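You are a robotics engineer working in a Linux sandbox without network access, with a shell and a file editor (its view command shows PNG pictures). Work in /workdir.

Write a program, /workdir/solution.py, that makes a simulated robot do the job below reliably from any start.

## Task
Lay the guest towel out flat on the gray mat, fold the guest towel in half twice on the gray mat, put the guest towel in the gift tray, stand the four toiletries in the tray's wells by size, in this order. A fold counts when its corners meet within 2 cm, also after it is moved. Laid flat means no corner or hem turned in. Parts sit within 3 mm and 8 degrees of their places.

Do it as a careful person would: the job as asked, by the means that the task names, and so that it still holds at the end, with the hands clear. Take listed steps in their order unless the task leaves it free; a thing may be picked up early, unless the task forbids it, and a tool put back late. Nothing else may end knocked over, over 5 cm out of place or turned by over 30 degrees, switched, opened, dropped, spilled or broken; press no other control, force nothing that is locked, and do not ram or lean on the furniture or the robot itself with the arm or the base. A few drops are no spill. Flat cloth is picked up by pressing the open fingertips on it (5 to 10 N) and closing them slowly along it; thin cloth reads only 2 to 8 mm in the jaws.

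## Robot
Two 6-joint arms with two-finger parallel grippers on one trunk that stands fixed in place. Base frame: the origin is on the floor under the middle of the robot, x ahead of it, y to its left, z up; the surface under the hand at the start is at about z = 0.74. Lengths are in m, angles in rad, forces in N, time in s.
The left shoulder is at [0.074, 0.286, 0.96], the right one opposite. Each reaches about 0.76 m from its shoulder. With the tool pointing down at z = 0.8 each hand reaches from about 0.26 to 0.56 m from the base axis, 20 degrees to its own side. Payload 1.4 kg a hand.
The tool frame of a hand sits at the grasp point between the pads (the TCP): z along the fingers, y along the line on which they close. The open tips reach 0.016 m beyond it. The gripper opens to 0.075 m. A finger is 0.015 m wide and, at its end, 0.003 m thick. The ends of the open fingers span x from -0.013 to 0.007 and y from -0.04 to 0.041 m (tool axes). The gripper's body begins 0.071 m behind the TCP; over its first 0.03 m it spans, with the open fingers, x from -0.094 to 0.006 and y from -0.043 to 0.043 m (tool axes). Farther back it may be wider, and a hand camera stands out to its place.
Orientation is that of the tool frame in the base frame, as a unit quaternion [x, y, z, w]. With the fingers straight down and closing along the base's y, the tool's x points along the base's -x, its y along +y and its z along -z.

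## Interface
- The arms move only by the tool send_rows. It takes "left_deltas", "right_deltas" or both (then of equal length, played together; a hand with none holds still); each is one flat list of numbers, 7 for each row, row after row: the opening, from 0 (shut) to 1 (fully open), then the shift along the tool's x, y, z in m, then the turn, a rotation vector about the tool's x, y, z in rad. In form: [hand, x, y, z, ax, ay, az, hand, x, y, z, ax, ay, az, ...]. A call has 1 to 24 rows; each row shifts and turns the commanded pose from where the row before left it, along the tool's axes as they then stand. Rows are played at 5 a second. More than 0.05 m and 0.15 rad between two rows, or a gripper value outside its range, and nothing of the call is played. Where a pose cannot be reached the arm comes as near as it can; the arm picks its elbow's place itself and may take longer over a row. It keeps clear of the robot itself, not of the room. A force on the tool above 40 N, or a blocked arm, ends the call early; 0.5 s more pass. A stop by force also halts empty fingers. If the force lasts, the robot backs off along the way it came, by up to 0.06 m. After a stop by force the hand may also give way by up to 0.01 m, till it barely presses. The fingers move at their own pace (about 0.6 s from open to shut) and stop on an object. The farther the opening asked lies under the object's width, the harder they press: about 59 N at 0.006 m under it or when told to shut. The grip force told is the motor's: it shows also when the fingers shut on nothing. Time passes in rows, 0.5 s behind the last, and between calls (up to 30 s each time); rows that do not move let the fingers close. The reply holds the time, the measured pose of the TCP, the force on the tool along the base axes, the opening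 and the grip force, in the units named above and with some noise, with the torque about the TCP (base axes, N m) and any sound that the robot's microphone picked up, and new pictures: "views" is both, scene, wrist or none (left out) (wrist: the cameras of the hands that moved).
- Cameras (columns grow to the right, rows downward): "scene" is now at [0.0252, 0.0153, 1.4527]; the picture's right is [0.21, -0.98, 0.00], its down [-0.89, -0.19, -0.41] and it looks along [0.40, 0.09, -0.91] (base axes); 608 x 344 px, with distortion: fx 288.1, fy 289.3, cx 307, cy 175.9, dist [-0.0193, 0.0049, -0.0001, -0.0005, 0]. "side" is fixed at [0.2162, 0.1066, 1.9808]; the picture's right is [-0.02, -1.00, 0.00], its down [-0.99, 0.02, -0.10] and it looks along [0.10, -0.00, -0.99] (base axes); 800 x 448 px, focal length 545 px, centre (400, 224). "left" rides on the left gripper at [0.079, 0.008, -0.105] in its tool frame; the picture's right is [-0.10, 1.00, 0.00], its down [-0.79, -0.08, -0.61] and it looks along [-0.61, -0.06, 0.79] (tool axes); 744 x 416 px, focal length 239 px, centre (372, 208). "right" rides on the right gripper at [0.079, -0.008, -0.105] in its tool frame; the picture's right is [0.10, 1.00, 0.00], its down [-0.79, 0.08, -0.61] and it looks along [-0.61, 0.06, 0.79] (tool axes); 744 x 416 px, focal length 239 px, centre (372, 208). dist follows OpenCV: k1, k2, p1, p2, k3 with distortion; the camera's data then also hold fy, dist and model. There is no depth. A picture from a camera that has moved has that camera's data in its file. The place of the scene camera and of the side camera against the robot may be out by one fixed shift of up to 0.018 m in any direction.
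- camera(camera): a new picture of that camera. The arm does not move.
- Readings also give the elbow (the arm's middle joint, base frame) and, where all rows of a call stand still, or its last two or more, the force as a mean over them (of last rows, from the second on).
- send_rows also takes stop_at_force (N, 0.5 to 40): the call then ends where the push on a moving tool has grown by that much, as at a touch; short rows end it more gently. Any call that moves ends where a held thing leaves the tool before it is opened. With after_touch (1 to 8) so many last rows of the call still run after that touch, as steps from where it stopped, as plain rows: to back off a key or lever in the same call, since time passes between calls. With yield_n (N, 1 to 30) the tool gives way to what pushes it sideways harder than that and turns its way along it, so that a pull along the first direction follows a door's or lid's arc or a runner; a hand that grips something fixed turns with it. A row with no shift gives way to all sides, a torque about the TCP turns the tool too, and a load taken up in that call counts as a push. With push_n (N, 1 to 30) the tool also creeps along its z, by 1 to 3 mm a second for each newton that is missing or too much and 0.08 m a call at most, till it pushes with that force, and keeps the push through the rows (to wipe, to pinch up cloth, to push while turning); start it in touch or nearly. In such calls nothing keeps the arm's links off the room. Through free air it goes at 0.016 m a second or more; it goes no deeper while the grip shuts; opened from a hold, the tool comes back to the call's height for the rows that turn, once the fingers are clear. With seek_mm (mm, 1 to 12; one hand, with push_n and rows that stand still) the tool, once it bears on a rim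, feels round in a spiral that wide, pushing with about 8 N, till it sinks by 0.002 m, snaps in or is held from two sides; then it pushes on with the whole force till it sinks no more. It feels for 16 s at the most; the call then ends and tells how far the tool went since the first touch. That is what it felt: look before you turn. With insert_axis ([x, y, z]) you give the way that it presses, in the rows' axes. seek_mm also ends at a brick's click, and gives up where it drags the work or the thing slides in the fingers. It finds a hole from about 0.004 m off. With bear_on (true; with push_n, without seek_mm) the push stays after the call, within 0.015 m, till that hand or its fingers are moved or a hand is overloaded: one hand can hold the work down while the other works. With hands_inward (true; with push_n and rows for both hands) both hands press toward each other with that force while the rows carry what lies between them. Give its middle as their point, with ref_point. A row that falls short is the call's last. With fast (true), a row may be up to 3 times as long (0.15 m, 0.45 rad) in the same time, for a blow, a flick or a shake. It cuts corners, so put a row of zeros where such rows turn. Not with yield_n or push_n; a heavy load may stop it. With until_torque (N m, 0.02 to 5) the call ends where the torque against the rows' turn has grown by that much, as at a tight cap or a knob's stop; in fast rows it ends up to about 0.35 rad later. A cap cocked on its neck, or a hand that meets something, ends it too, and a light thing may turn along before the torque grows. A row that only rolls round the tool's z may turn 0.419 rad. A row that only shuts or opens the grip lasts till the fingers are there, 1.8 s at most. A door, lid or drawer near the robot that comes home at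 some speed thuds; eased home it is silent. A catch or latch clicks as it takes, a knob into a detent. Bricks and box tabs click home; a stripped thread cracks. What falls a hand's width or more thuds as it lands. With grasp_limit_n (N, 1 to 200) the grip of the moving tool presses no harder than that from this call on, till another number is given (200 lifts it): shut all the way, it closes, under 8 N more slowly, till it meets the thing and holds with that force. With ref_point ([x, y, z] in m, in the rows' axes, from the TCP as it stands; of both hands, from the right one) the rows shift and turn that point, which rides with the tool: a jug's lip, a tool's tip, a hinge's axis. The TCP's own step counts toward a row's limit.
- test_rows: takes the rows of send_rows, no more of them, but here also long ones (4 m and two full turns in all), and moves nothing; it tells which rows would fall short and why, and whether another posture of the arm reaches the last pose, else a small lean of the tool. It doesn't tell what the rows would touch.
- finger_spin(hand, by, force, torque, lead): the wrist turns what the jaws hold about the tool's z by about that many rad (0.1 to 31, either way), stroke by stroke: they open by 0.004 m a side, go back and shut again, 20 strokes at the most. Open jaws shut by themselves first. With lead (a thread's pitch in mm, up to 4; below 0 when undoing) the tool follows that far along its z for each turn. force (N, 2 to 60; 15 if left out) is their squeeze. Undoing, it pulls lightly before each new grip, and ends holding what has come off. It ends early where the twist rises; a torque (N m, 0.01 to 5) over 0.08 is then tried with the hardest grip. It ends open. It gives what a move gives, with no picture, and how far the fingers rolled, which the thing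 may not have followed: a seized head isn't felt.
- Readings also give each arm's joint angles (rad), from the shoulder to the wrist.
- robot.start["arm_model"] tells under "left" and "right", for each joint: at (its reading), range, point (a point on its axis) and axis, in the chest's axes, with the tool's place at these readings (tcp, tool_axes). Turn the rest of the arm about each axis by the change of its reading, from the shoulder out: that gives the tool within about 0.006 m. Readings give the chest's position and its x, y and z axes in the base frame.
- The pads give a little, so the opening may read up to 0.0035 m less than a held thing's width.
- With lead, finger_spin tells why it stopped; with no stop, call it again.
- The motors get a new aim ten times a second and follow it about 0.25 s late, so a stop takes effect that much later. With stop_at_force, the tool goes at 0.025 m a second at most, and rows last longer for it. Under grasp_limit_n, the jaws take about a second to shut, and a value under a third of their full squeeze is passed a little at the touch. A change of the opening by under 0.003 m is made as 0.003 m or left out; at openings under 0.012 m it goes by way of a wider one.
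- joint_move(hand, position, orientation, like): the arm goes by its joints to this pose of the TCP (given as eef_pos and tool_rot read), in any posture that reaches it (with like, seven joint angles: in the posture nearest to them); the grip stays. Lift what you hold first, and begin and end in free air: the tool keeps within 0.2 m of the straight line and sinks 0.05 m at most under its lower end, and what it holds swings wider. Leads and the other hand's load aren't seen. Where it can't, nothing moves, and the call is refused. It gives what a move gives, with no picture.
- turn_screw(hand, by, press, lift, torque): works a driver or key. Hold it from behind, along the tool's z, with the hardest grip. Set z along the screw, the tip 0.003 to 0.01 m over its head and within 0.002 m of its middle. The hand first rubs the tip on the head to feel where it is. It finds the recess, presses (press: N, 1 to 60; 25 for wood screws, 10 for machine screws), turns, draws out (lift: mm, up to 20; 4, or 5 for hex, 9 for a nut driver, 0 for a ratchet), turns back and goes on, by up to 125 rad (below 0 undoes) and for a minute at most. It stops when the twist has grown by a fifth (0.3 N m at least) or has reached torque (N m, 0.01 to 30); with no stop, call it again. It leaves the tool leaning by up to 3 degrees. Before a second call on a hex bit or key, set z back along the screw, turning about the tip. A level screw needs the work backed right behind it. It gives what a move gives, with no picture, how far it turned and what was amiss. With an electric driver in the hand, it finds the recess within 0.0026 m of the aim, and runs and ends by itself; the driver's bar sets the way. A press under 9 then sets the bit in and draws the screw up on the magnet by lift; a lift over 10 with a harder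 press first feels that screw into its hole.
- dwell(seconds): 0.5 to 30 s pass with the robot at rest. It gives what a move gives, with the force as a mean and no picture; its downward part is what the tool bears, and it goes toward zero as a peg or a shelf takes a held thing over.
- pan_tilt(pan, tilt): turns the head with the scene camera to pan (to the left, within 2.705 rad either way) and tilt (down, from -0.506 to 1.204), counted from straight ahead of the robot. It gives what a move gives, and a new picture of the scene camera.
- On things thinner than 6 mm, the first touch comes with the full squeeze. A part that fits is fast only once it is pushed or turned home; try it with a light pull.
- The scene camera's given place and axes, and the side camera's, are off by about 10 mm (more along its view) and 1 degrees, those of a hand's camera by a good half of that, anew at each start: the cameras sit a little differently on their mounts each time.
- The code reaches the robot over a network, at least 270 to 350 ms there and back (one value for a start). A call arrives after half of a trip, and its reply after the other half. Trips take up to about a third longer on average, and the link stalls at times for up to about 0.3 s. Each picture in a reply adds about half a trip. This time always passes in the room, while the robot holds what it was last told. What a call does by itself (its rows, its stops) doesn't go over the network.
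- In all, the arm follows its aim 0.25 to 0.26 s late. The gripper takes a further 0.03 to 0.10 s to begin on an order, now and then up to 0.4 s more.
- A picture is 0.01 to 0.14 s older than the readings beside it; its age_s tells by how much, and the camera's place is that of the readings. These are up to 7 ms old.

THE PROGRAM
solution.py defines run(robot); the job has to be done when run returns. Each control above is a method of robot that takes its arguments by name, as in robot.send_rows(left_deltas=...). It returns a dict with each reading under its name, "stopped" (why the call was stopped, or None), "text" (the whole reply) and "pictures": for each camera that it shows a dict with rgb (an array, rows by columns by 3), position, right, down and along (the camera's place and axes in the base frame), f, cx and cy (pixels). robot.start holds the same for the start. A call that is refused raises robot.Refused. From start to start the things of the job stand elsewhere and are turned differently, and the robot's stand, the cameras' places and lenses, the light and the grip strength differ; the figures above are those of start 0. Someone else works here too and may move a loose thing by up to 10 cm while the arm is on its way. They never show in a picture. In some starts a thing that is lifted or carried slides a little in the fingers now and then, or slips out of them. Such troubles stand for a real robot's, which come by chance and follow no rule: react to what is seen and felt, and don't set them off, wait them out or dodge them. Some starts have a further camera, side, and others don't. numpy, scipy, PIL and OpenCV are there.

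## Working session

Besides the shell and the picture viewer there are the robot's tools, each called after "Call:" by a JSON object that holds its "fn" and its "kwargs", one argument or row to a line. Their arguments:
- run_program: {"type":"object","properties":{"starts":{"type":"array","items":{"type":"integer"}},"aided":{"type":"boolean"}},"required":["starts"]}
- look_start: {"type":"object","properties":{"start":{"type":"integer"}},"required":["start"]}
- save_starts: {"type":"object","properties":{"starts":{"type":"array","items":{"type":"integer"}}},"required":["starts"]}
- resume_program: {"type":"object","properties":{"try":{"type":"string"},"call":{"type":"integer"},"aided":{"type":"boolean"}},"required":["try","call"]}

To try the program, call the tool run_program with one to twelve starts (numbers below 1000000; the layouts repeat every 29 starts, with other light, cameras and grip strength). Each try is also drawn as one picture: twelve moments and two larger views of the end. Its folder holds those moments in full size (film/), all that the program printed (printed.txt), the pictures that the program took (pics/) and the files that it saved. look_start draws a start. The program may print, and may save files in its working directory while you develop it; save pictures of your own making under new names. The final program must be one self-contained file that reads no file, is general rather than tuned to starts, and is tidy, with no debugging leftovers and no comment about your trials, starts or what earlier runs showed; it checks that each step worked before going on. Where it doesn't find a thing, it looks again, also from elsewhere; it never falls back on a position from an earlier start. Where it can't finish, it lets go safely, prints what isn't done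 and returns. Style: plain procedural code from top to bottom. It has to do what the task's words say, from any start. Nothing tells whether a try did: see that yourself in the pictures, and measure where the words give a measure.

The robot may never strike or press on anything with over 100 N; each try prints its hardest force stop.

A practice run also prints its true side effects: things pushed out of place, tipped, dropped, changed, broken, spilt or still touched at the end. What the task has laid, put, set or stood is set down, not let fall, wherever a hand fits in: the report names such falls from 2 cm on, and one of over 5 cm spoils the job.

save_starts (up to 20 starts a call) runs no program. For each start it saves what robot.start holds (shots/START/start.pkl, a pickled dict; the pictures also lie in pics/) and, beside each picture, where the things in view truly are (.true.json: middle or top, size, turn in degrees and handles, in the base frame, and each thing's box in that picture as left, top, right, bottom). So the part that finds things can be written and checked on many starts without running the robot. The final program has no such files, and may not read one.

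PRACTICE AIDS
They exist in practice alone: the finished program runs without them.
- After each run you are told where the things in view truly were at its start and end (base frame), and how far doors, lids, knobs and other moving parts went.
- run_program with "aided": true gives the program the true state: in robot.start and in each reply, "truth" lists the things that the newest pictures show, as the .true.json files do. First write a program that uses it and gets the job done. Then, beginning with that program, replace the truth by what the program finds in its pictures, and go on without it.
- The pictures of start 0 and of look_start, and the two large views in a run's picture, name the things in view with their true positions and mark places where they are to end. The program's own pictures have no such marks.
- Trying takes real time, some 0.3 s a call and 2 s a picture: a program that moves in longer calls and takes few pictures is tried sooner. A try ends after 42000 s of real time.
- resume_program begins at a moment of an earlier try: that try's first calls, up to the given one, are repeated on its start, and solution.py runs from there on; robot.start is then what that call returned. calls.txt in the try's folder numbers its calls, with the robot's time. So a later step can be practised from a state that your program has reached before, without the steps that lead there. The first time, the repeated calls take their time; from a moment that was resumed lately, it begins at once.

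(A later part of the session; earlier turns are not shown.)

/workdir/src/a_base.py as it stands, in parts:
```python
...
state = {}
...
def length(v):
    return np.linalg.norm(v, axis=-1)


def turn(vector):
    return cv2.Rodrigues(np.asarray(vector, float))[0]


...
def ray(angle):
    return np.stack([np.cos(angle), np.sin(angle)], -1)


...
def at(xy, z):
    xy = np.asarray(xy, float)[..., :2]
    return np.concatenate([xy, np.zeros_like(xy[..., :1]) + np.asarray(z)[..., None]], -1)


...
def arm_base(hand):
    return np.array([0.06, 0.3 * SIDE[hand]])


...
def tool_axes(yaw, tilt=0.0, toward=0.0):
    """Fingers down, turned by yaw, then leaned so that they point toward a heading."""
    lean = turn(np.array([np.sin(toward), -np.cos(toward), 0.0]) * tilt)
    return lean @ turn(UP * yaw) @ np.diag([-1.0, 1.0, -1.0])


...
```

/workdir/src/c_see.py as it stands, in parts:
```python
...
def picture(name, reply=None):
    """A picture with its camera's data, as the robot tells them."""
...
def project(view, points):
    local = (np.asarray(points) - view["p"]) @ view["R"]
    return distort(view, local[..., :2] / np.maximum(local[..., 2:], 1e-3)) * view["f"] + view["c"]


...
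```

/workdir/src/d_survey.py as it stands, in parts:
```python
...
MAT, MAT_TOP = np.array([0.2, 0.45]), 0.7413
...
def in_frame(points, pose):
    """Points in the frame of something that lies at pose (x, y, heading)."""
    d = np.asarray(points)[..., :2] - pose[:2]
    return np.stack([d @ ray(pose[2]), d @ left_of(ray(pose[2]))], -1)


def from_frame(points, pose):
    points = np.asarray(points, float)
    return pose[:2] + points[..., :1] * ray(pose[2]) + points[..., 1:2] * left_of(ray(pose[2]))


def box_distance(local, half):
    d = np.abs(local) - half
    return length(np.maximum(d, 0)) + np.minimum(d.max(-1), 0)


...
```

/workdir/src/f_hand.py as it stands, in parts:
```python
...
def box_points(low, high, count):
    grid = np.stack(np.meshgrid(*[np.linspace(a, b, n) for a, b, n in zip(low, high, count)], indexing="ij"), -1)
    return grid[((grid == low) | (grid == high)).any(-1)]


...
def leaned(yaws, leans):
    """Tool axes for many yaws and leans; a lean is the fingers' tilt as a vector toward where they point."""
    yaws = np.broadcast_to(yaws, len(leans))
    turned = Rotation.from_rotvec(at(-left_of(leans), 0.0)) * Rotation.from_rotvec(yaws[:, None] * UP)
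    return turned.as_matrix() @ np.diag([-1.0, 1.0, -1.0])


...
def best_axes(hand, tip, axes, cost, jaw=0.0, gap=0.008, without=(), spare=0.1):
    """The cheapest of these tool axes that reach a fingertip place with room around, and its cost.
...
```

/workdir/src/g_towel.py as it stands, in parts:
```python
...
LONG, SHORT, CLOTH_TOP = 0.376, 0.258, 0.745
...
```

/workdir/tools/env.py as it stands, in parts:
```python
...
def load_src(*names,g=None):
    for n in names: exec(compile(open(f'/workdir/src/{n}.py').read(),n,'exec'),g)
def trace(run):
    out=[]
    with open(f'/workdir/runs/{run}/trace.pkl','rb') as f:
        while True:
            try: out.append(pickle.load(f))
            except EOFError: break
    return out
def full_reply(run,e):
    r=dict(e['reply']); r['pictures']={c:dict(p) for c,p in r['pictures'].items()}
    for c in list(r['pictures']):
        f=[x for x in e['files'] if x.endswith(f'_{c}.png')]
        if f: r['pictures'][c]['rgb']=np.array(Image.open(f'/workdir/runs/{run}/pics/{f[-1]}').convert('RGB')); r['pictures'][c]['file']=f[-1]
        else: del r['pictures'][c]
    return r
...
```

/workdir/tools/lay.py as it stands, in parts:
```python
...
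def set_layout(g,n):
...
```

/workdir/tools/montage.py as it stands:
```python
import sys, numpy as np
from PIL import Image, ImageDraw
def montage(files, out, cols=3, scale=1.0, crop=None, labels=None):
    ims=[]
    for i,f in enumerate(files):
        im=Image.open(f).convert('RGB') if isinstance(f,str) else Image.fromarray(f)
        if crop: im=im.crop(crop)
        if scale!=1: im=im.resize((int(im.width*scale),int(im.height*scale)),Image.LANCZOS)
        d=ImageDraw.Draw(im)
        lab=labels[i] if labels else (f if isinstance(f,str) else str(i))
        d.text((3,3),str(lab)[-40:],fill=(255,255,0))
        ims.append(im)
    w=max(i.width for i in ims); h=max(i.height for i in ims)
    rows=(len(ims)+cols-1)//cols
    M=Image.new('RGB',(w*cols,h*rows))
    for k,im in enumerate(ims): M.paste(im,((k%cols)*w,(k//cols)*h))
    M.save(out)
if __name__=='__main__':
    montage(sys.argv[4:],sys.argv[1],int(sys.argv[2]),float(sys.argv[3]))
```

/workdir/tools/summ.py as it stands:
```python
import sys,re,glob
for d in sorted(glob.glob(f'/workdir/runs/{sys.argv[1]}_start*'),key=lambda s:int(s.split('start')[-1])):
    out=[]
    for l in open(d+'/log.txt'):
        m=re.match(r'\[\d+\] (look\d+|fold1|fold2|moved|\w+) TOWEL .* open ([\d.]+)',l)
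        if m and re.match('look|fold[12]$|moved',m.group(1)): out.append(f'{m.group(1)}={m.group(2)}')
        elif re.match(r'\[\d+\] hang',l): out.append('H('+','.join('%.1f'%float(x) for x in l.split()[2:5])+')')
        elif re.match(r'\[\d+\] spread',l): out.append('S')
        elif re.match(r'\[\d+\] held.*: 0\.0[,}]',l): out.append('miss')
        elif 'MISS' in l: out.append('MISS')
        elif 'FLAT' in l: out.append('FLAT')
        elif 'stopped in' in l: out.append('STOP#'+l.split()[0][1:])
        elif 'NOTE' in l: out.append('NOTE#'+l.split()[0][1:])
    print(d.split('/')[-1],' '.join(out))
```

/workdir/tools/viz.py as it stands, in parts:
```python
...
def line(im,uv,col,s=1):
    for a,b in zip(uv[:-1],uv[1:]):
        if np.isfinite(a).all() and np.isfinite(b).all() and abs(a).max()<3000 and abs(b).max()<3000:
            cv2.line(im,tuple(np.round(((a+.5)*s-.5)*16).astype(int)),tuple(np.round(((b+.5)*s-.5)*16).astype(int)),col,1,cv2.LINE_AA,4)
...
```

View /workdir/tmp/a.png

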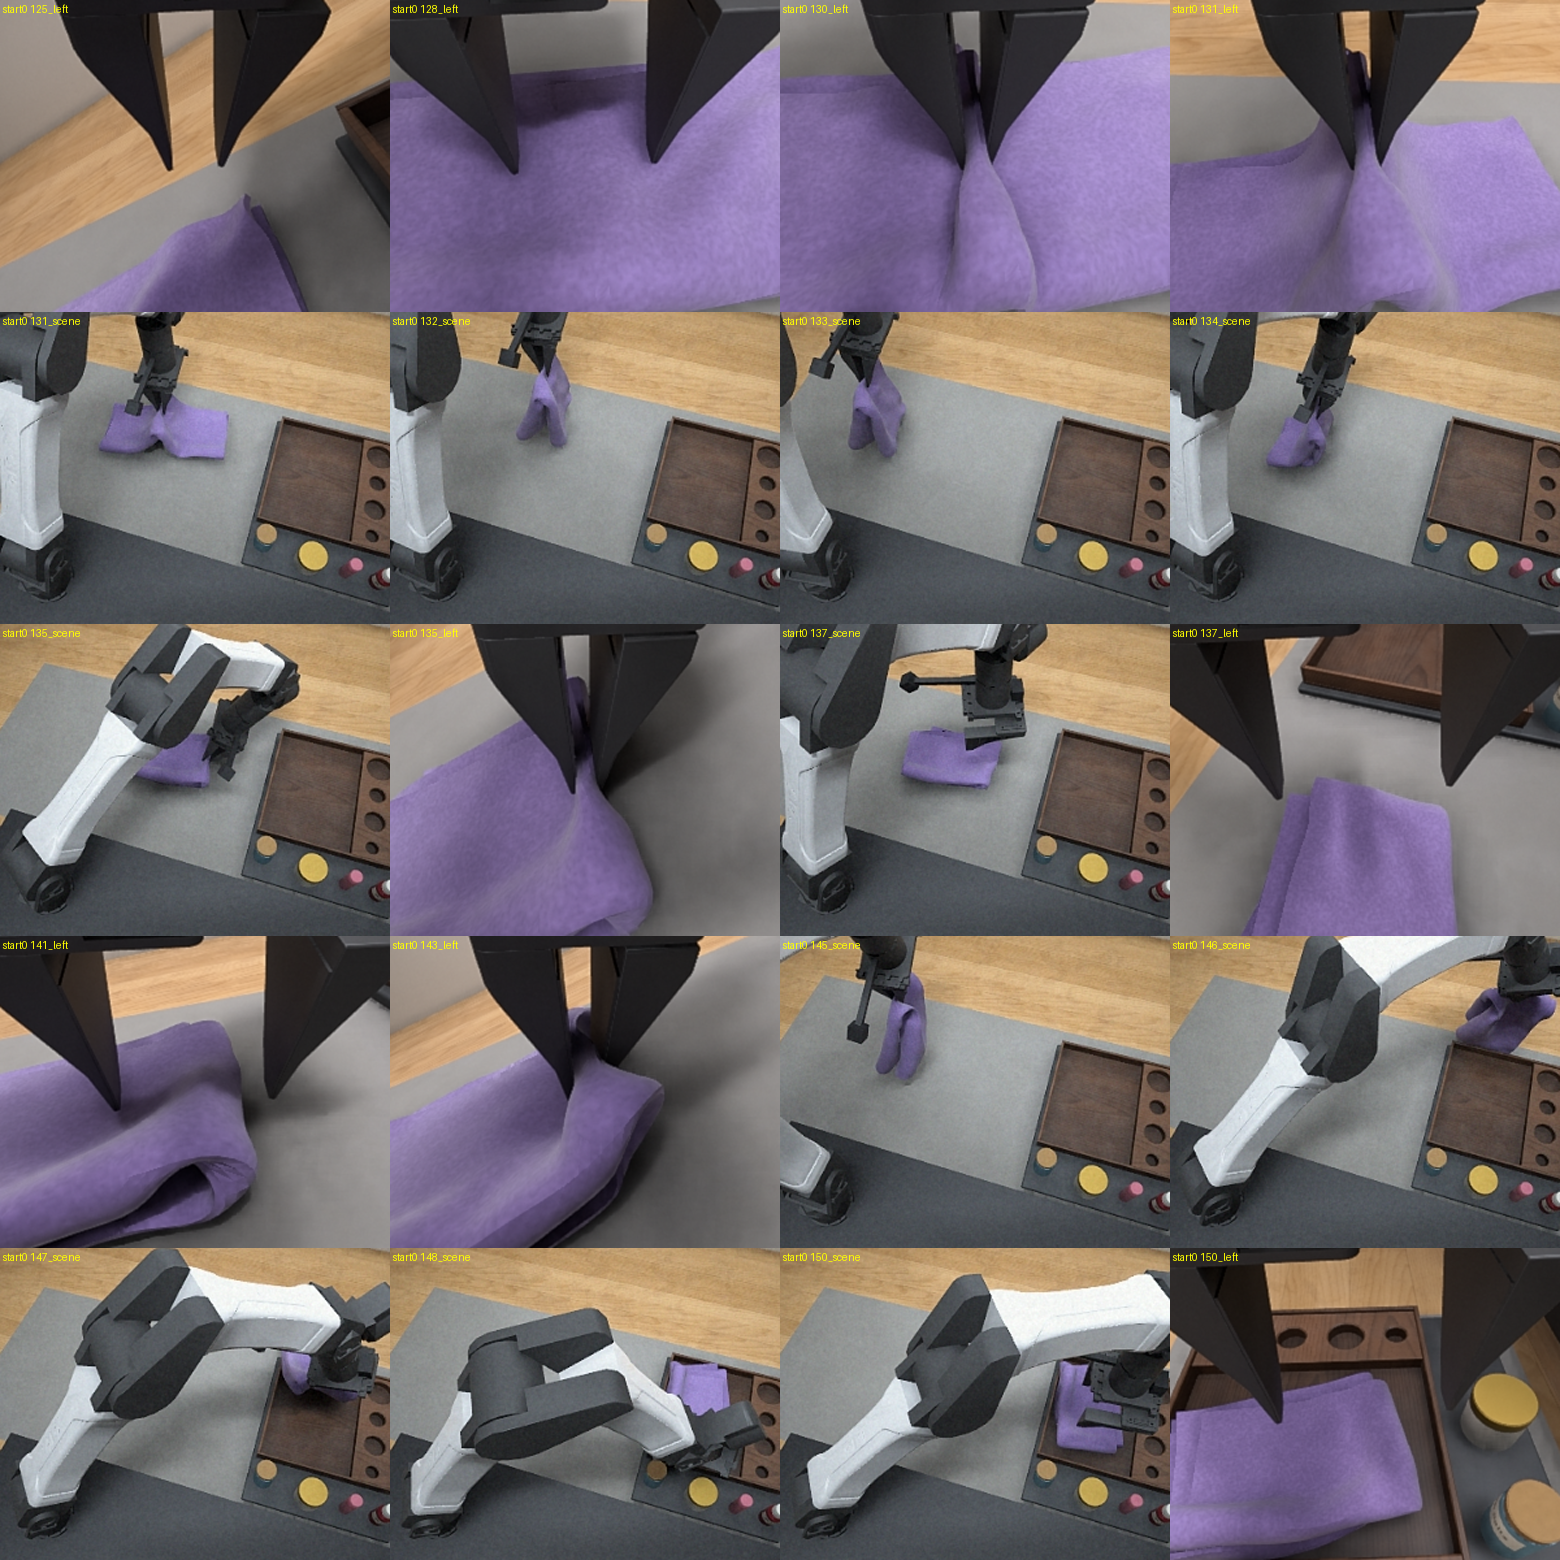

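```bash
cd /workdir
cat tools/plan.py; python tools/summ.py 008 | cut -c1-250; sed -n 1,107p src/x2.py
```

```text
# montage of scene pictures, cropped around the mat's free part; usage: plan.py out cols run [run...]
import sys; sys.path.insert(0,'/workdir/tools')
from env import *
load_src('a_base','b_move','c_see','d_survey',g=globals())
ims=[];labs=[]
for run in sys.argv[3:]:
    run,_,rng=run.partition(':'); tr=trace(run); mine=[]
    for e in tr[6:]:
        r=full_reply(run,e)
        if 'scene' not in r['pictures']: continue
        state.update({k:v for k,v in tr[-1]['st'].items()})
        v=picture('scene',r); m=state['mat']
        g=plan_grid(0.002,m[:2]+[-0.27,-0.22],m[:2]+[0.22,0.42])[::-1,::-1]
        px=project(v,at(g,0.745)).astype(np.float32); im=cv2.remap(v['rgb'],px[...,0],px[...,1],cv2.INTER_CUBIC)
        T=things(r).get('guest towel')
        if T:
            for c,nm in zip(T['own_corners'],'ABCD'):
                q=on_level(v,project(v,c),0.745)[:2]; q=((g[0,0]-q)/0.002)[::-1].astype(int)
                cv2.circle(im,tuple(map(int,q)),2,(255,0,0),-1); cv2.putText(im,nm,(int(q[0])+3,int(q[1])-3),0,0.4,(255,255,0))
        mine.append((im,f"{run[4:]} #{e['n']} {T and T['lies_open']}"))
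    if rng: mine=[mine[int(k)] for k in rng.split(',') if -len(mine)<=int(k)<len(mine)]
    ims+=[a for a,b in mine]; labs+=[b for a,b in mine]
montage(ims,sys.argv[1],int(sys.argv[2]),labels=labs)
008_start0 look0=0.31 H(0.3,0.1,1.0) look1=0.38 S look2=0.47 S look3=0.79 S look4=0.93 miss miss MISS look5=0.96 FLAT fold1=0.5 fold2=0.33 STOP#109 moved=0.34
008_start31 look0=0.31 H(0.5,0.1,1.0) look1=0.48 STOP#26 miss S look2=0.85 miss STOP#53 miss MISS look3=0.85 H(0.5,2.1,1.0) look4=0.54 miss H(0.5,-1.8,1.0) STOP#84 look5=0.4
008_start62 look0=0.31 H(0.5,0.2,0.1) look1=0.42 H(0.5,1.2,-1.0) look2=0.46 H(0.5,-2.1,1.0) look3=0.5 H(0.3,-1.7,-2.0) look4=0.48 H(0.3,0.8,1.0) look5=0.37
008_start100 look0=0.31 H(0.5,0.1,-1.0) look1=0.41 H(0.5,0.6,-1.9) look2=0.52 S look3=0.49 miss miss MISS look4=0.53 H(0.3,1.1,-2.0) look5=0.3
008_start117 look0=0.31 H(0.5,0.2,-1.9) look1=0.43 H(0.3,0.7,-2.0) look2=0.37 H(0.3,1.2,1.0) look3=0.48 H(0.5,-1.9,-2.0) look4=0.52 H(0.5,-1.9,-2.1) look5=0.52
008_start151 look0=0.31 H(0.3,0.2,1.0) look1=0.45 miss S look2=0.78 S look3=1.0 miss STOP#64 miss MISS look4=0.98 S look5=0.98 S
008_start189 look0=0.31 H(0.3,0.1,1.0) look1=0.26 H(0.5,1.4,1.0) look2=0.44 H(0.5,1.1,0.1) look3=0.36 H(0.5,0.3,-1.0) NOTE#54 NOTE#55 look4=0.21 H(0.5,-1.0,1.0) look5=0.27
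008_start219 look0=0.31 H(0.5,0.1,1.0) look1=0.42 H(0.5,0.8,0.1) look2=0.37 H(0.5,0.7,-1.0) look3=0.48 H(0.5,1.4,1.0) look4=0.53 H(0.3,-1.6,-2.0) look5=0.43
008_start257 look0=0.31 H(0.5,0.1,0.1) look1=0.44 H(0.5,1.1,-1.0) look2=0.46 H(0.5,0.9,-1.9) look3=0.39 H(0.3,0.8,1.0) look4=0.4 H(0.3,1.4,1.0) look5=0.56 S
008_start269 look0=0.31 H(0.5,0.2,-1.0) look1=0.44 H(0.5,1.0,1.0) look2=0.52 H(0.3,0.5,1.0) look3=0.48 H(0.3,1.1,1.0) look4=0.6 STOP#65 H(0.5,1.1,1.0) look5=0.5
008_start312 look0=0.31 H(0.5,0.2,-1.9) look1=0.56 H(0.3,0.2,-2.0) look2=0.4 S look3=0.92 H(0.3,0.6,-2.0) look4=0.41 S look5=0.64 S
008_start329 look0=0.31 H(0.3,0.2,1.0) look1=0.38 H(0.3,1.3,1.0) look2=0.42 H(0.5,1.3,1.0) look3=0.4 H(0.5,-1.7,-2.1) look4=0.42 STOP#64 H(0.5,1.0,-1.0) look5=0.37

def truth_solids():
    t,b=true_thing('gift tray'),true_thing('black prep board')
    if t: state['solids']['tray']=(np.array([*t['centre'][:2],np.radians(t['yaw'])]),TRAY_HALF,0,RIM)
    state['solids']['board']=(np.array([*b['centre'][:2],np.radians(b['yaw']+90)]) if b else state['mat']+[-0.01,-0.28,0],BOARD_HALF,0,BOARD_TOP)
    for k in ['hand cream pot','bath salts tube','rose oil vial','balm stick']:
        t=true_thing(k)
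        if t: state['solids'][k]=(np.array([*t['centre'][:2],0]),np.zeros(2),max(t['size'][:2])/2,t['foot_top_z'][1])
def scene(tag,hands):
    if hands: park(hands)
    view=look('scene'); c=tw(tag)
    rim,shown=towel_outline(view)
    T=tips(rim,shown); log('area',round(area(rim)/LONG/SHORT,3),'tips',[(t['at'].round(3).tolist(),round(float(t['angle']),1)) for t in T])
    return c,rim,shown,T
def play(legs,**k):
    return move({h:[l[h] for l in legs] for h in legs[0]},**k)
def hang(tip,centre,place,H,twist):
    job=tip_job('left',tip)
    if not pinch({'left':job}): log('MISS'); return let_go(['left'])
    goal=from_frame([0.05,-LONG/2+0.05],place); d=unit(goal-from_frame([0.19,LONG/2],place))
    yaw=unwound('left',job['at'],job['held_yaw']); y2=wrap(yaw+heading(d)-heading(tip['out'])+twist+0.5)-0.5; y2=np.clip(y2,-2.1,1.0)
    log('hang',H,yaw,y2)
    a=aimed_tip('left'); top=goal-d*(H+0.03)*0.95
    if H<0.4: path=[air_step('left',at(a[:2]*0.6+top*0.4,0.745+H*0.55),yaw),air_step('left',at(top,0.745+H),(yaw+y2)/2),step(rows=2)]
    else:
        path=[air_step('left',at(centre,0.745+H*0.4),yaw),air_step('left',at(centre,0.745+H),yaw)]
        path+=[air_step('left',at(centre+(top-centre)*t,0.745+H),yaw+(y2-yaw)*t) for t in(0.33,0.66,1)]+[step(rows=3)]
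    move({'left':path},speed=0.045,views='scene'); tw('hung')
    move({'left':[air_step('left',at(top+(goal-top)*t,0.755+H*z),y2) for t,z in((0.2,0.8),(0.5,0.45),(0.8,0.15),(1,0))]},speed=0.04)
    let_go(['left'],0.035)
def spread(jobs,place,span=0.335):
    if not pinch(jobs): log('MISS'); return let_go(HANDS)
    u,w=ray(place[2]),left_of(ray(place[2])); yaws={}; y0={}
    for h,j in jobs.items():
        b=bearing(h,from_frame([0,SIDE[h]*0.17],place)); y0[h]=unwound(h,j['at'],j['held_yaw'])
        yaws[h]=b+np.clip(y0[h]+wrap(heading(-u+w*SIDE[h])-heading(j['out']))-b,-1.6,1.6)
    log('spread',y0,yaws)
    def both(x,z,wd=span,rows=1): return {h:air_step(h,at(from_frame([x,SIDE[h]*wd/2],place),z),yaws[h],rows=rows) for h in HANDS}
    mid={h:air_step(h,at(aimed_tip(h)[:2]*0.6+0.4*from_frame([0.1,SIDE[h]*span/2],place),0.9),(y0[h]+yaws[h])/2) for h in HANDS}
    ok=play([mid,both(0.12,1.03,span-0.02),both(0.17,1.04),both(0.17,1.04,rows=2)],speed=0.04,views='scene'); tw('hung2')
    log('held',{h:grip_width(h) for h in jobs},length(fingertip('left')-fingertip('right')))
    play([both(SHORT+0.05,1.02),both(SHORT+0.05,1.015,rows=2),both(SHORT+0.01,0.96),both(0.125,0.81),both(0.06,0.765),both(0.03,0.757)],speed=0.035); tw('laid')
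    let_go(HANDS)
def order(c,place):
    L=in_frame(c,place)
    def pick(sx,sy): return c[np.argmax((L-L.mean(0))@np.array([sx/SHORT,sy/LONG])),:2]
    return pick(-1,1),pick(-1,-1),pick(1,1),pick(1,-1)
def run(robot):
    n=startno(); robot=Spy(robot); begin(robot); v=n//29%12
    ok=survey(); log('survey',ok,state.get('mat'),state.get('caltray'),true_thing('gift tray'))
    truth_solids()
    place=state['place']=work_place(); log('variant',v); hands=[]; hangs=0
    for attempt in range(6):
        c,rim,shown,T=scene(f'look{attempt}',hands); hands=HANDS
        flat=flat_corners(rim,shown)
        if flat is not None:
            nl,nr,fl,fr=order(flat,place); u=unit(fl+fr-nl-nr); w=left_of(u)
            cost=job_axes('right',hem_job(nr,u,w))[1]; log('FLAT',cost,flat.tolist())
            if cost<10: break
        options=[]
        for score,a,b in long_hems(rim,T):
            r,l=sorted((a,b),key=lambda t:t['at'][1])
            jobs={'left':tip_job('left',l),'right':tip_job('right',r)}
            costs=[job_axes(h,jobs[h])[1] for h in HANDS]; log('pair',round(score,2),l['at'],r['at'],costs)
            if max(costs)<10: options.append(jobs)
        if options and attempt: spread(options[0],place); continue
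        if attempt==5: return
        centre=rim.mean(0)
        tip=min(T,key=lambda t:t['angle']-8*length(t['at']-centre)+job_axes('left',tip_job('left',t))[1])
        if attempt==0: tip=min(T,key=lambda t:length(t['at']-c[2,:2]))
        H,twist=[(0.33,0),(0.47,0),(0.47,-1.1),(0.47,-2.2),(0.47,-3.1),(0.33,0)][(v+hangs)%6]
        hang(tip,centre,place,H,twist); hangs+=1; hands=['left']
    else: return
    depth=(0.025,0.018,0.032,0.025)[v%4]; endz=(0.765,0.76,0.765,0.775)[v%4]
    jobs={'left':hem_job(nl,u,-w,depth),'right':hem_job(nr,u,w,depth)}
    if not pinch(jobs): return log('MISS')
    for drag in np.arange(0,max(nr[0]-0.235,0.001),0.02):
        if aloft('right',at(fr-u*(drag+0.01)+w*0.016,endz),jobs['right']['held_yaw'],jaw=0.04)[1]<0.65: break
    log('drag',drag,'depth',depth,'endz',endz)
    start={h:j['met'][:2]-u*drag for h,j in jobs.items()}
    if drag: play([{h:air_step(h,at(start[h]+u*0.01,0.775),j['held_yaw']) for h,j in jobs.items()}],speed=0.02,views='both'); c=tw('dragged'); nl,nr,fl,fr=order(c,place)
    end={'left':fl-u*depth-w*0.016,'right':fr-u*depth+w*0.016}
    play([{h:air_step(h,at(start[h]+(end[h]-start[h])*t,z),j['held_yaw']) for h,j in jobs.items()} for t,z in((0.15,0.795),(0.35,0.825),(0.55,0.83),(0.78,0.805))],speed=0.025,views='both'); tw('over')
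    goals={h:air_step(h,at(end[h],endz),j['held_yaw'])[:2] for h,j in jobs.items()}
    move({h:[step(*goals[h],rows=4)] for h in jobs}); settle(goals,0.002,2,'wrist'); tw('folded')
    log('tips',{h:fingertip(h)-at(end[h],endz) for h in jobs})
    let_go(HANDS,0.05)
    c,rim,shown,T=scene('fold1',HANDS)
    L=(c[:,:2]-c[:,:2].mean(0))@w; lc,rc=c[L>0,:2].mean(0),c[L<0,:2].mean(0)
    if (L>0).sum()!=2 or max(length(c[0]-c[1]),length(c[2]-c[3]))>0.06: return
    depth=(0.03,0.04,0.022)[v%3]; side=(0.06,0.03)[v//3%2]; log('depth',depth,'side',side)
    job=hem_job(lc,-w,-u,depth,side,depth+0.012); job['yaw']=heading(u); job['z']=0.748
    if not pinch({'left':job}): return log('MISS')
    a=job['met'][:2]; b=rc+w*depth-u*side
    move({'left':[air_step('left',at(a+(b-a)*t,z),job['held_yaw']) for t,z in((0.12,0.81),(0.3,0.86),(0.55,0.875),(0.8,0.835))]},speed=0.025,views='both'); tw('over2')
    goal=air_step('left',at(b,0.78),job['held_yaw'])[:2]
    move({'left':[step(*goal,rows=4)]}); settle({'left':goal},0.002,2,'wrist'); tw('folded2')
    let_go(['left'],0.06)
    c,rim,shown,T=scene('fold2',['left'])
    m=c[:,:2].mean(0); hand='left'
    job=hem_job(m,w,-u,0.035,(0.06,0.03)[v%2],0.05); job['yaw']=heading(u); job['z']=0.755; job['aim']=False
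    if not pinch({hand:job}): return log('MISS')
    a=job['met'][:2]
    move({hand:[air_step(hand,at(a+w*0.08,0.87),job['held_yaw']),air_step(hand,at(a+w*0.16,0.95),job['held_yaw']),step(rows=3)]},speed=0.03,views='both'); tw('carried')
    move({hand:[air_step(hand,at(a+w*0.17,0.915),job['held_yaw']),air_step(hand,at(a+w*0.08,0.84),job['held_yaw']),air_step(hand,at(a,0.76),job['held_yaw'])]},speed=0.025,views='both'); tw('set')
    let_go([hand],0.05)
    scene('moved',[hand])
```

```bash
cd /workdir; python tools/plan.py tmp/a.png 8 008_start0:0,1,3,5,7,9 008_start151:1,3,5,6,8 008_start31:1,3,4 008_start312:1,3,5,7,9,11 008_start100:1,3,5,7 008_start257:1,3,5,7 008_start269:1,3,5,7; python -c "
from PIL import Image; print(Image.open('/workdir/tmp/a.png').size)"
```

```text
(2560, 984)
```

View /workdir/tmp/a.png

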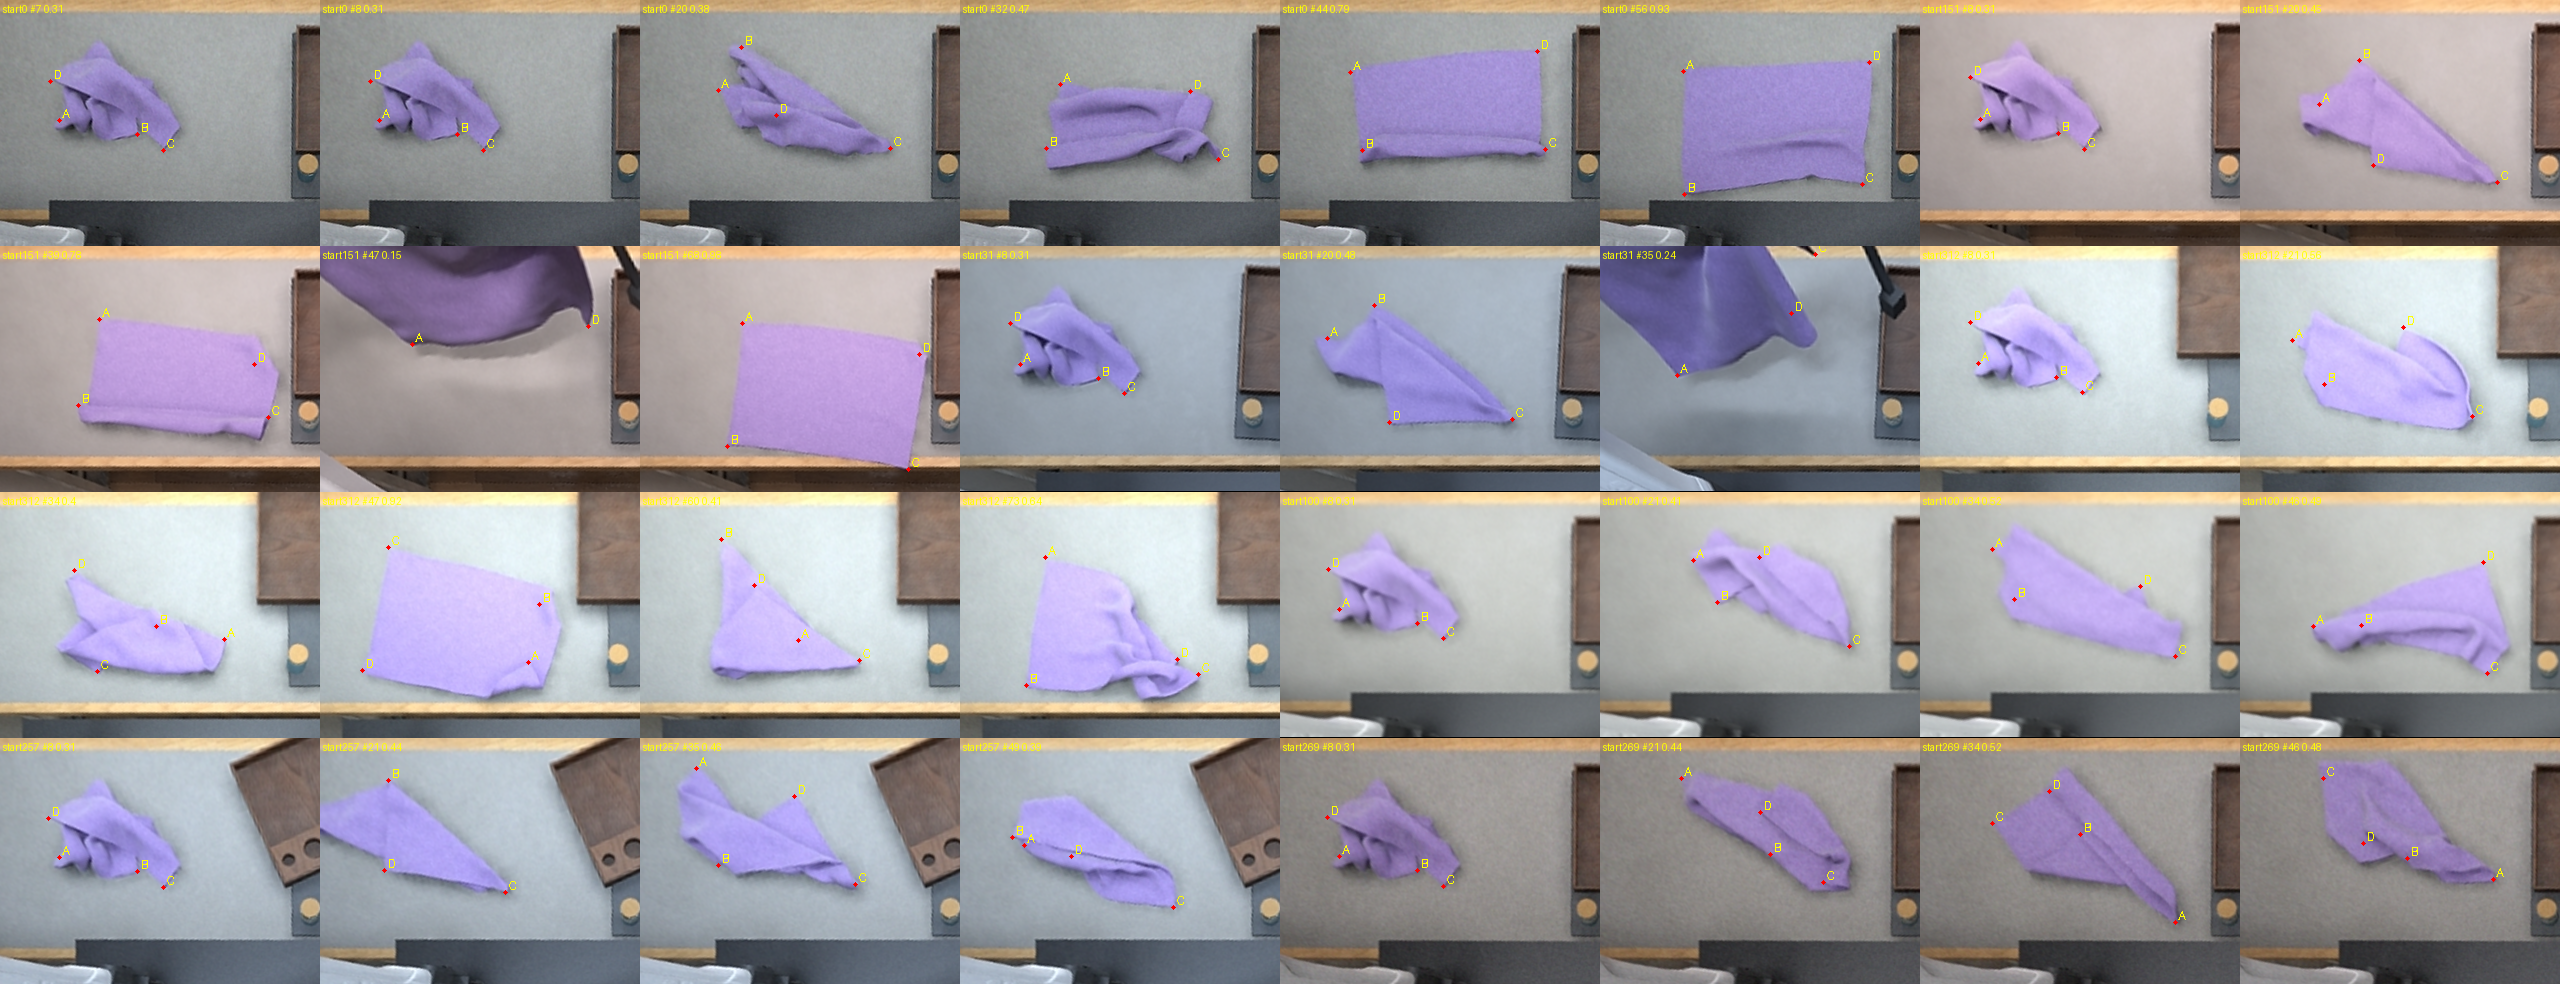

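```bash
cd /workdir; cat tools/lay.py; cat > tmp/t2.py <<'E'
import sys; sys.path.insert(0,'/workdir/tools')
from env import *
from lay import set_layout
load_src('a_base','b_move','c_see','d_survey','e_tray','f_hand','g_towel',g=globals())
def grip_axes(yaw,cant,tilt): return turn(at(ray(yaw),0.0)*cant)@tool_axes(yaw)@turn([0.0,-tilt,0.0])
TL=np.arange(-0.5,1.01,0.05)
def need(hand,spot,yaw,jaw,z=MAT_TOP+0.003):
    return best_axes(hand,at(spot,z),leaned(yaw,np.outer(TL,ray(yaw))),np.abs(TL),jaw,0.008,(),0.12)[1]
for n in range(29):
    set_layout(globals(),n); mat=state['mat']; res=[]
    for rot in (0,-0.15,-0.3,-0.42):
        best=None
        for v in np.arange(-0.05,0.3,0.01):
          for u in np.arange(-0.08,0.08,0.01):
            pose=np.append(from_frame([u,v],mat),mat[2]+rot)
            rim=from_frame(box_points([-SHORT/2,-LONG/2,0],[SHORT/2,LONG/2,0],(9,9,1))[:,:2],pose)
            if box_distance(in_frame(rim,mat),MAT).max()>-0.005 or rim[:,0].min()<0.22: continue
            room=min(box_distance(in_frame(rim,p),h).min()-r for p,h,r,_ in state['solids'].values())
            if room<0.02: continue
            spot=from_frame([0,-LONG/2+0.015],pose); r=length(spot-arm_base('right'))
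            if best is None or r<best[0]: best=r,pose,spot
        if best is None: res.append('      -       '); continue
        r,pose,spot=best
        res.append(f"{r:.2f} R{min(need('right',spot,pose[2]+np.pi/2,0.04),99):5.2f} L{need('left',from_frame([0,LONG/2-0.015],pose),pose[2]+np.pi/2,0.04):5.2f} |")
    print(n,np.round(mat,2),*res)
E
python tmp/t2.py
```

```text
import sys; sys.path.insert(0,'/workdir/tools')
from env import *
def set_layout(g,n):
    st=g['state']; T=viz.truth(n); st.clear(); st['solids']={}
    st['mat']=np.array([*T['gray mat_top']['top'][:2],0.0])
    t,b=T['gift tray'],T['black prep board']
    st['tray']=np.array([*t['centre'][:2],np.radians(t['yaw'])])
    st['solids']['tray']=(st['tray'],g['TRAY_HALF'],0,g['RIM'])
    st['solids']['board']=(np.array([*b['centre'][:2],np.radians(b['yaw']+90)]),g['BOARD_HALF'],0,g['BOARD_TOP'])
    for k in ['hand cream pot','bath salts tube','rose oil vial','balm stick']:
        t=T[k]; st['solids'][k]=(np.array([*t['centre'][:2],0]),np.zeros(2),max(t['size'][:2])/2,t['foot_top_z'][1])
    return T
0 [0.37 0.19 0.  ] 0.47 R 0.00 L 0.00 | 0.49 R 0.05 L 0.00 |       -              -       
1 [0.37 0.19 0.  ] 0.56 R 0.35 L 0.00 | 0.58 R 0.45 L 0.00 |       -              -       
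2 [0.42 0.24 0.  ] 0.54 R 0.25 L 0.00 | 0.55 R 0.30 L 0.00 | 0.56 R10.71 L 0.00 | 0.57 R11.50 L 0.00 |
3 [0.42 0.24 0.  ] 0.53 R 0.25 L 0.00 | 0.55 R 0.30 L 0.00 | 0.56 R10.58 L 0.00 | 0.56 R11.29 L 0.00 |
4 [0.37 0.24 0.  ] 0.54 R 0.30 L 0.00 | 0.56 R 0.35 L 0.00 |       -              -       
5 [0.42 0.29 0.  ] 0.56 R 0.35 L 0.00 | 0.58 R 0.40 L 0.00 | 0.59 R 0.45 L 0.00 | 0.60 R12.61 L 0.05 |
6 [0.47 0.24 0.  ] 0.55 R 0.30 L 0.00 | 0.56 R 0.40 L 0.00 | 0.57 R10.26 L 0.00 | 0.57 R12.13 L 0.15 |
7 [0.37 0.19 0.  ] 0.47 R 0.00 L 0.00 | 0.49 R 0.05 L 0.00 |       -              -       
8 [0.37 0.29 0.  ] 0.55 R 0.30 L 0.00 | 0.57 R 0.40 L 0.00 |       -              -       
9 [0.37 0.19 0.  ] 0.47 R 0.00 L 0.00 | 0.49 R 0.05 L 0.00 |       -              -       
10 [0.37 0.24 0.  ] 0.61 R11.36 L 0.00 | 0.62 R11.88 L 0.00 |       -              -       
11 [0.47 0.24 0.  ] 0.55 R10.32 L 0.00 | 0.56 R 0.40 L 0.00 | 0.57 R10.25 L 0.00 | 0.57 R11.23 L 0.15 |
12 [0.32 0.19 0.  ] 0.56 R 0.35 L 0.00 |       -              -              -       
13 [0.37 0.24 0.  ] 0.51 R 0.15 L 0.00 | 0.53 R 0.20 L 0.00 |       -              -       
14 [0.42 0.29 0.  ] 0.56 R 0.35 L 0.00 | 0.58 R 0.40 L 0.00 | 0.59 R10.26 L 0.00 | 0.59 R12.13 L 0.05 |
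15 [0.47 0.34 0.  ] 0.62 R12.92 L 0.00 | 0.65 R14.01 L 0.05 | 0.66 R13.03 L 0.25 | 0.66 R12.13 L 0.35 |
16 [0.42 0.14 0.  ] 0.47 R 0.00 L 0.00 | 0.49 R 0.05 L 0.00 | 0.50 R 0.10 L 0.00 | 0.50 R 0.10 L 0.00 |
17 [0.47 0.24 0.  ] 0.55 R 0.30 L 0.00 | 0.56 R 0.40 L 0.00 | 0.57 R 0.40 L 0.00 | 0.58 R12.07 L 0.15 |
18 [0.47 0.24 0.  ] 0.62 R12.27 L 0.00 | 0.64 R13.35 L 0.00 | 0.65 R13.63 L 0.25 | 0.65 R11.55 L 0.35 |
19 [0.47 0.24 0.  ] 0.56 R 0.40 L 0.00 | 0.57 R 0.40 L 0.00 | 0.59 R 0.45 L 0.05 | 0.59 R12.72 L 0.20 |
20 [0.47 0.24 0.  ] 0.55 R 0.30 L 0.00 | 0.56 R 0.40 L 0.00 | 0.57 R10.26 L 0.00 | 0.57 R12.13 L 0.15 |
21 [0.47 0.24 0.  ] 0.63 R13.57 L 0.00 | 0.64 R13.35 L 0.00 | 0.65 R10.04 L 0.25 | 0.66 R10.20 L 0.35 |
22 [0.42 0.14 0.  ] 0.48 R 0.00 L 0.00 | 0.50 R 0.10 L 0.00 | 0.51 R 0.15 L 0.00 | 0.52 R 0.20 L 0.00 |
23 [0.37 0.24 0.  ] 0.51 R 0.15 L 0.00 | 0.53 R 0.20 L 0.00 |       -              -       
24 [0.42 0.34 0.  ] 0.61 R11.12 L 0.00 | 0.63 R12.29 L 0.00 | 0.64 R12.81 L 0.10 | 0.65 R12.72 L 0.20 |
25 [0.37 0.24 0.  ] 0.59 R10.23 L 0.00 | 0.61 R11.18 L 0.00 |       -              -       
26 [0.42 0.24 0.  ] 0.52 R 0.20 L 0.00 | 0.53 R 0.25 L 0.00 | 0.54 R10.04 L 0.00 | 0.55 R10.04 L 0.00 |
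27 [0.42 0.29 0.  ] 0.56 R 0.35 L 0.00 | 0.58 R 0.40 L 0.00 | 0.59 R10.26 L 0.00 | 0.59 R12.13 L 0.05 |
28 [0.37 0.24 0.  ] 0.59 R10.23 L 0.00 | 0.59 R 0.45 L 0.00 |       -              -       
```

```bash
cd /workdir; cat tools/env.py; cat > tmp/cam.py <<'E'
import sys; sys.path.insert(0,'/workdir/tools')
from env import *
load_src('a_base','b_move','c_see','d_survey','e_tray','f_hand',g=globals())
ims=[]
for run,ns in (('014_start0',(15,16,17,21,28)),('013_start0',(22,29)),('011_start0',None)):
    tr=trace(run)
    for k,e in enumerate(tr):
        if ns and e['n'] not in ns: continue
        r=full_reply(run,e)
        if 'scene' not in r['pictures'] or 'left' not in r['pictures'] or k==0: continue
        state.update(tr[-1]['st']); state['reply']=r
        v=picture('scene',r); w=picture('left',r); c=project(v,w['p']); S=10
        M=np.array([[S,0,200-S*c[0]],[0,S,200-S*c[1]]]); im=cv2.warpAffine(v['rgb'],M,(400,400),flags=cv2.INTER_CUBIC)
        P=lambda p:tuple(np.round((project(v,p)-c)*S+200).astype(int).tolist())
        B=np.array([[x,y,z] for x in(-.015,.015) for y in(-.015,.015) for z in(-0.025,0.0)])@w['R'].T+w['p']
        for i in range(8):
            for j in (1,2,4):
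                if not i&j: cv2.line(im,P(B[i]),P(B[i|j]),(255,0,0),1)
        cv2.circle(im,P(w['p']),3,(255,255,0),-1); ims.append(im)
        print(w['told'][0],state['mount']['left'])
montage(ims[:10],'/workdir/tmp/a.png',5)
E
python tmp/cam.py | head -1
```

```text
import sys,os,glob,pickle,json,numpy as np
sys.path.insert(0,'/workdir/tools')
from PIL import Image
from montage import montage
import viz
def load_src(*names,g=None):
    for n in names: exec(compile(open(f'/workdir/src/{n}.py').read(),n,'exec'),g)
def trace(run):
    out=[]
    with open(f'/workdir/runs/{run}/trace.pkl','rb') as f:
        while True:
            try: out.append(pickle.load(f))
            except EOFError: break
    return out
def full_reply(run,e):
    r=dict(e['reply']); r['pictures']={c:dict(p) for c,p in r['pictures'].items()}
    for c in list(r['pictures']):
        f=[x for x in e['files'] if x.endswith(f'_{c}.png')]
        if f: r['pictures'][c]['rgb']=np.array(Image.open(f'/workdir/runs/{run}/pics/{f[-1]}').convert('RGB')); r['pictures'][c]['file']=f[-1]
        else: del r['pictures'][c]
    return r
def things(reply):
    t=reply.get('truth') or []
    return {th['name']+('_top' if 'top' in th else ''):th for th in (t if isinstance(t,list) else t['things'])}
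np.set_printoptions(precision=4,suppress=True,linewidth=200)
def draw_edges(g,view,rows,window=3,im=None):
    import cv2
    im=view['rgb'].copy() if im is None else im
    px,n,off,w,inv=g['find_edges'](view,rows,window)
    for p,o,ww,i in zip(px,off,w,inv):
        if i>0: cv2.circle(im,tuple(p.round().astype(int)),1,(0,255,0) if ww>0.3 and abs(o)<1.5 else (255,255,0) if ww>0.3 else (255,0,0),-1)
    return im
[ 0.0793  0.0085 -0.1049] [-0.0014 -0.0014 -0.0021]
```

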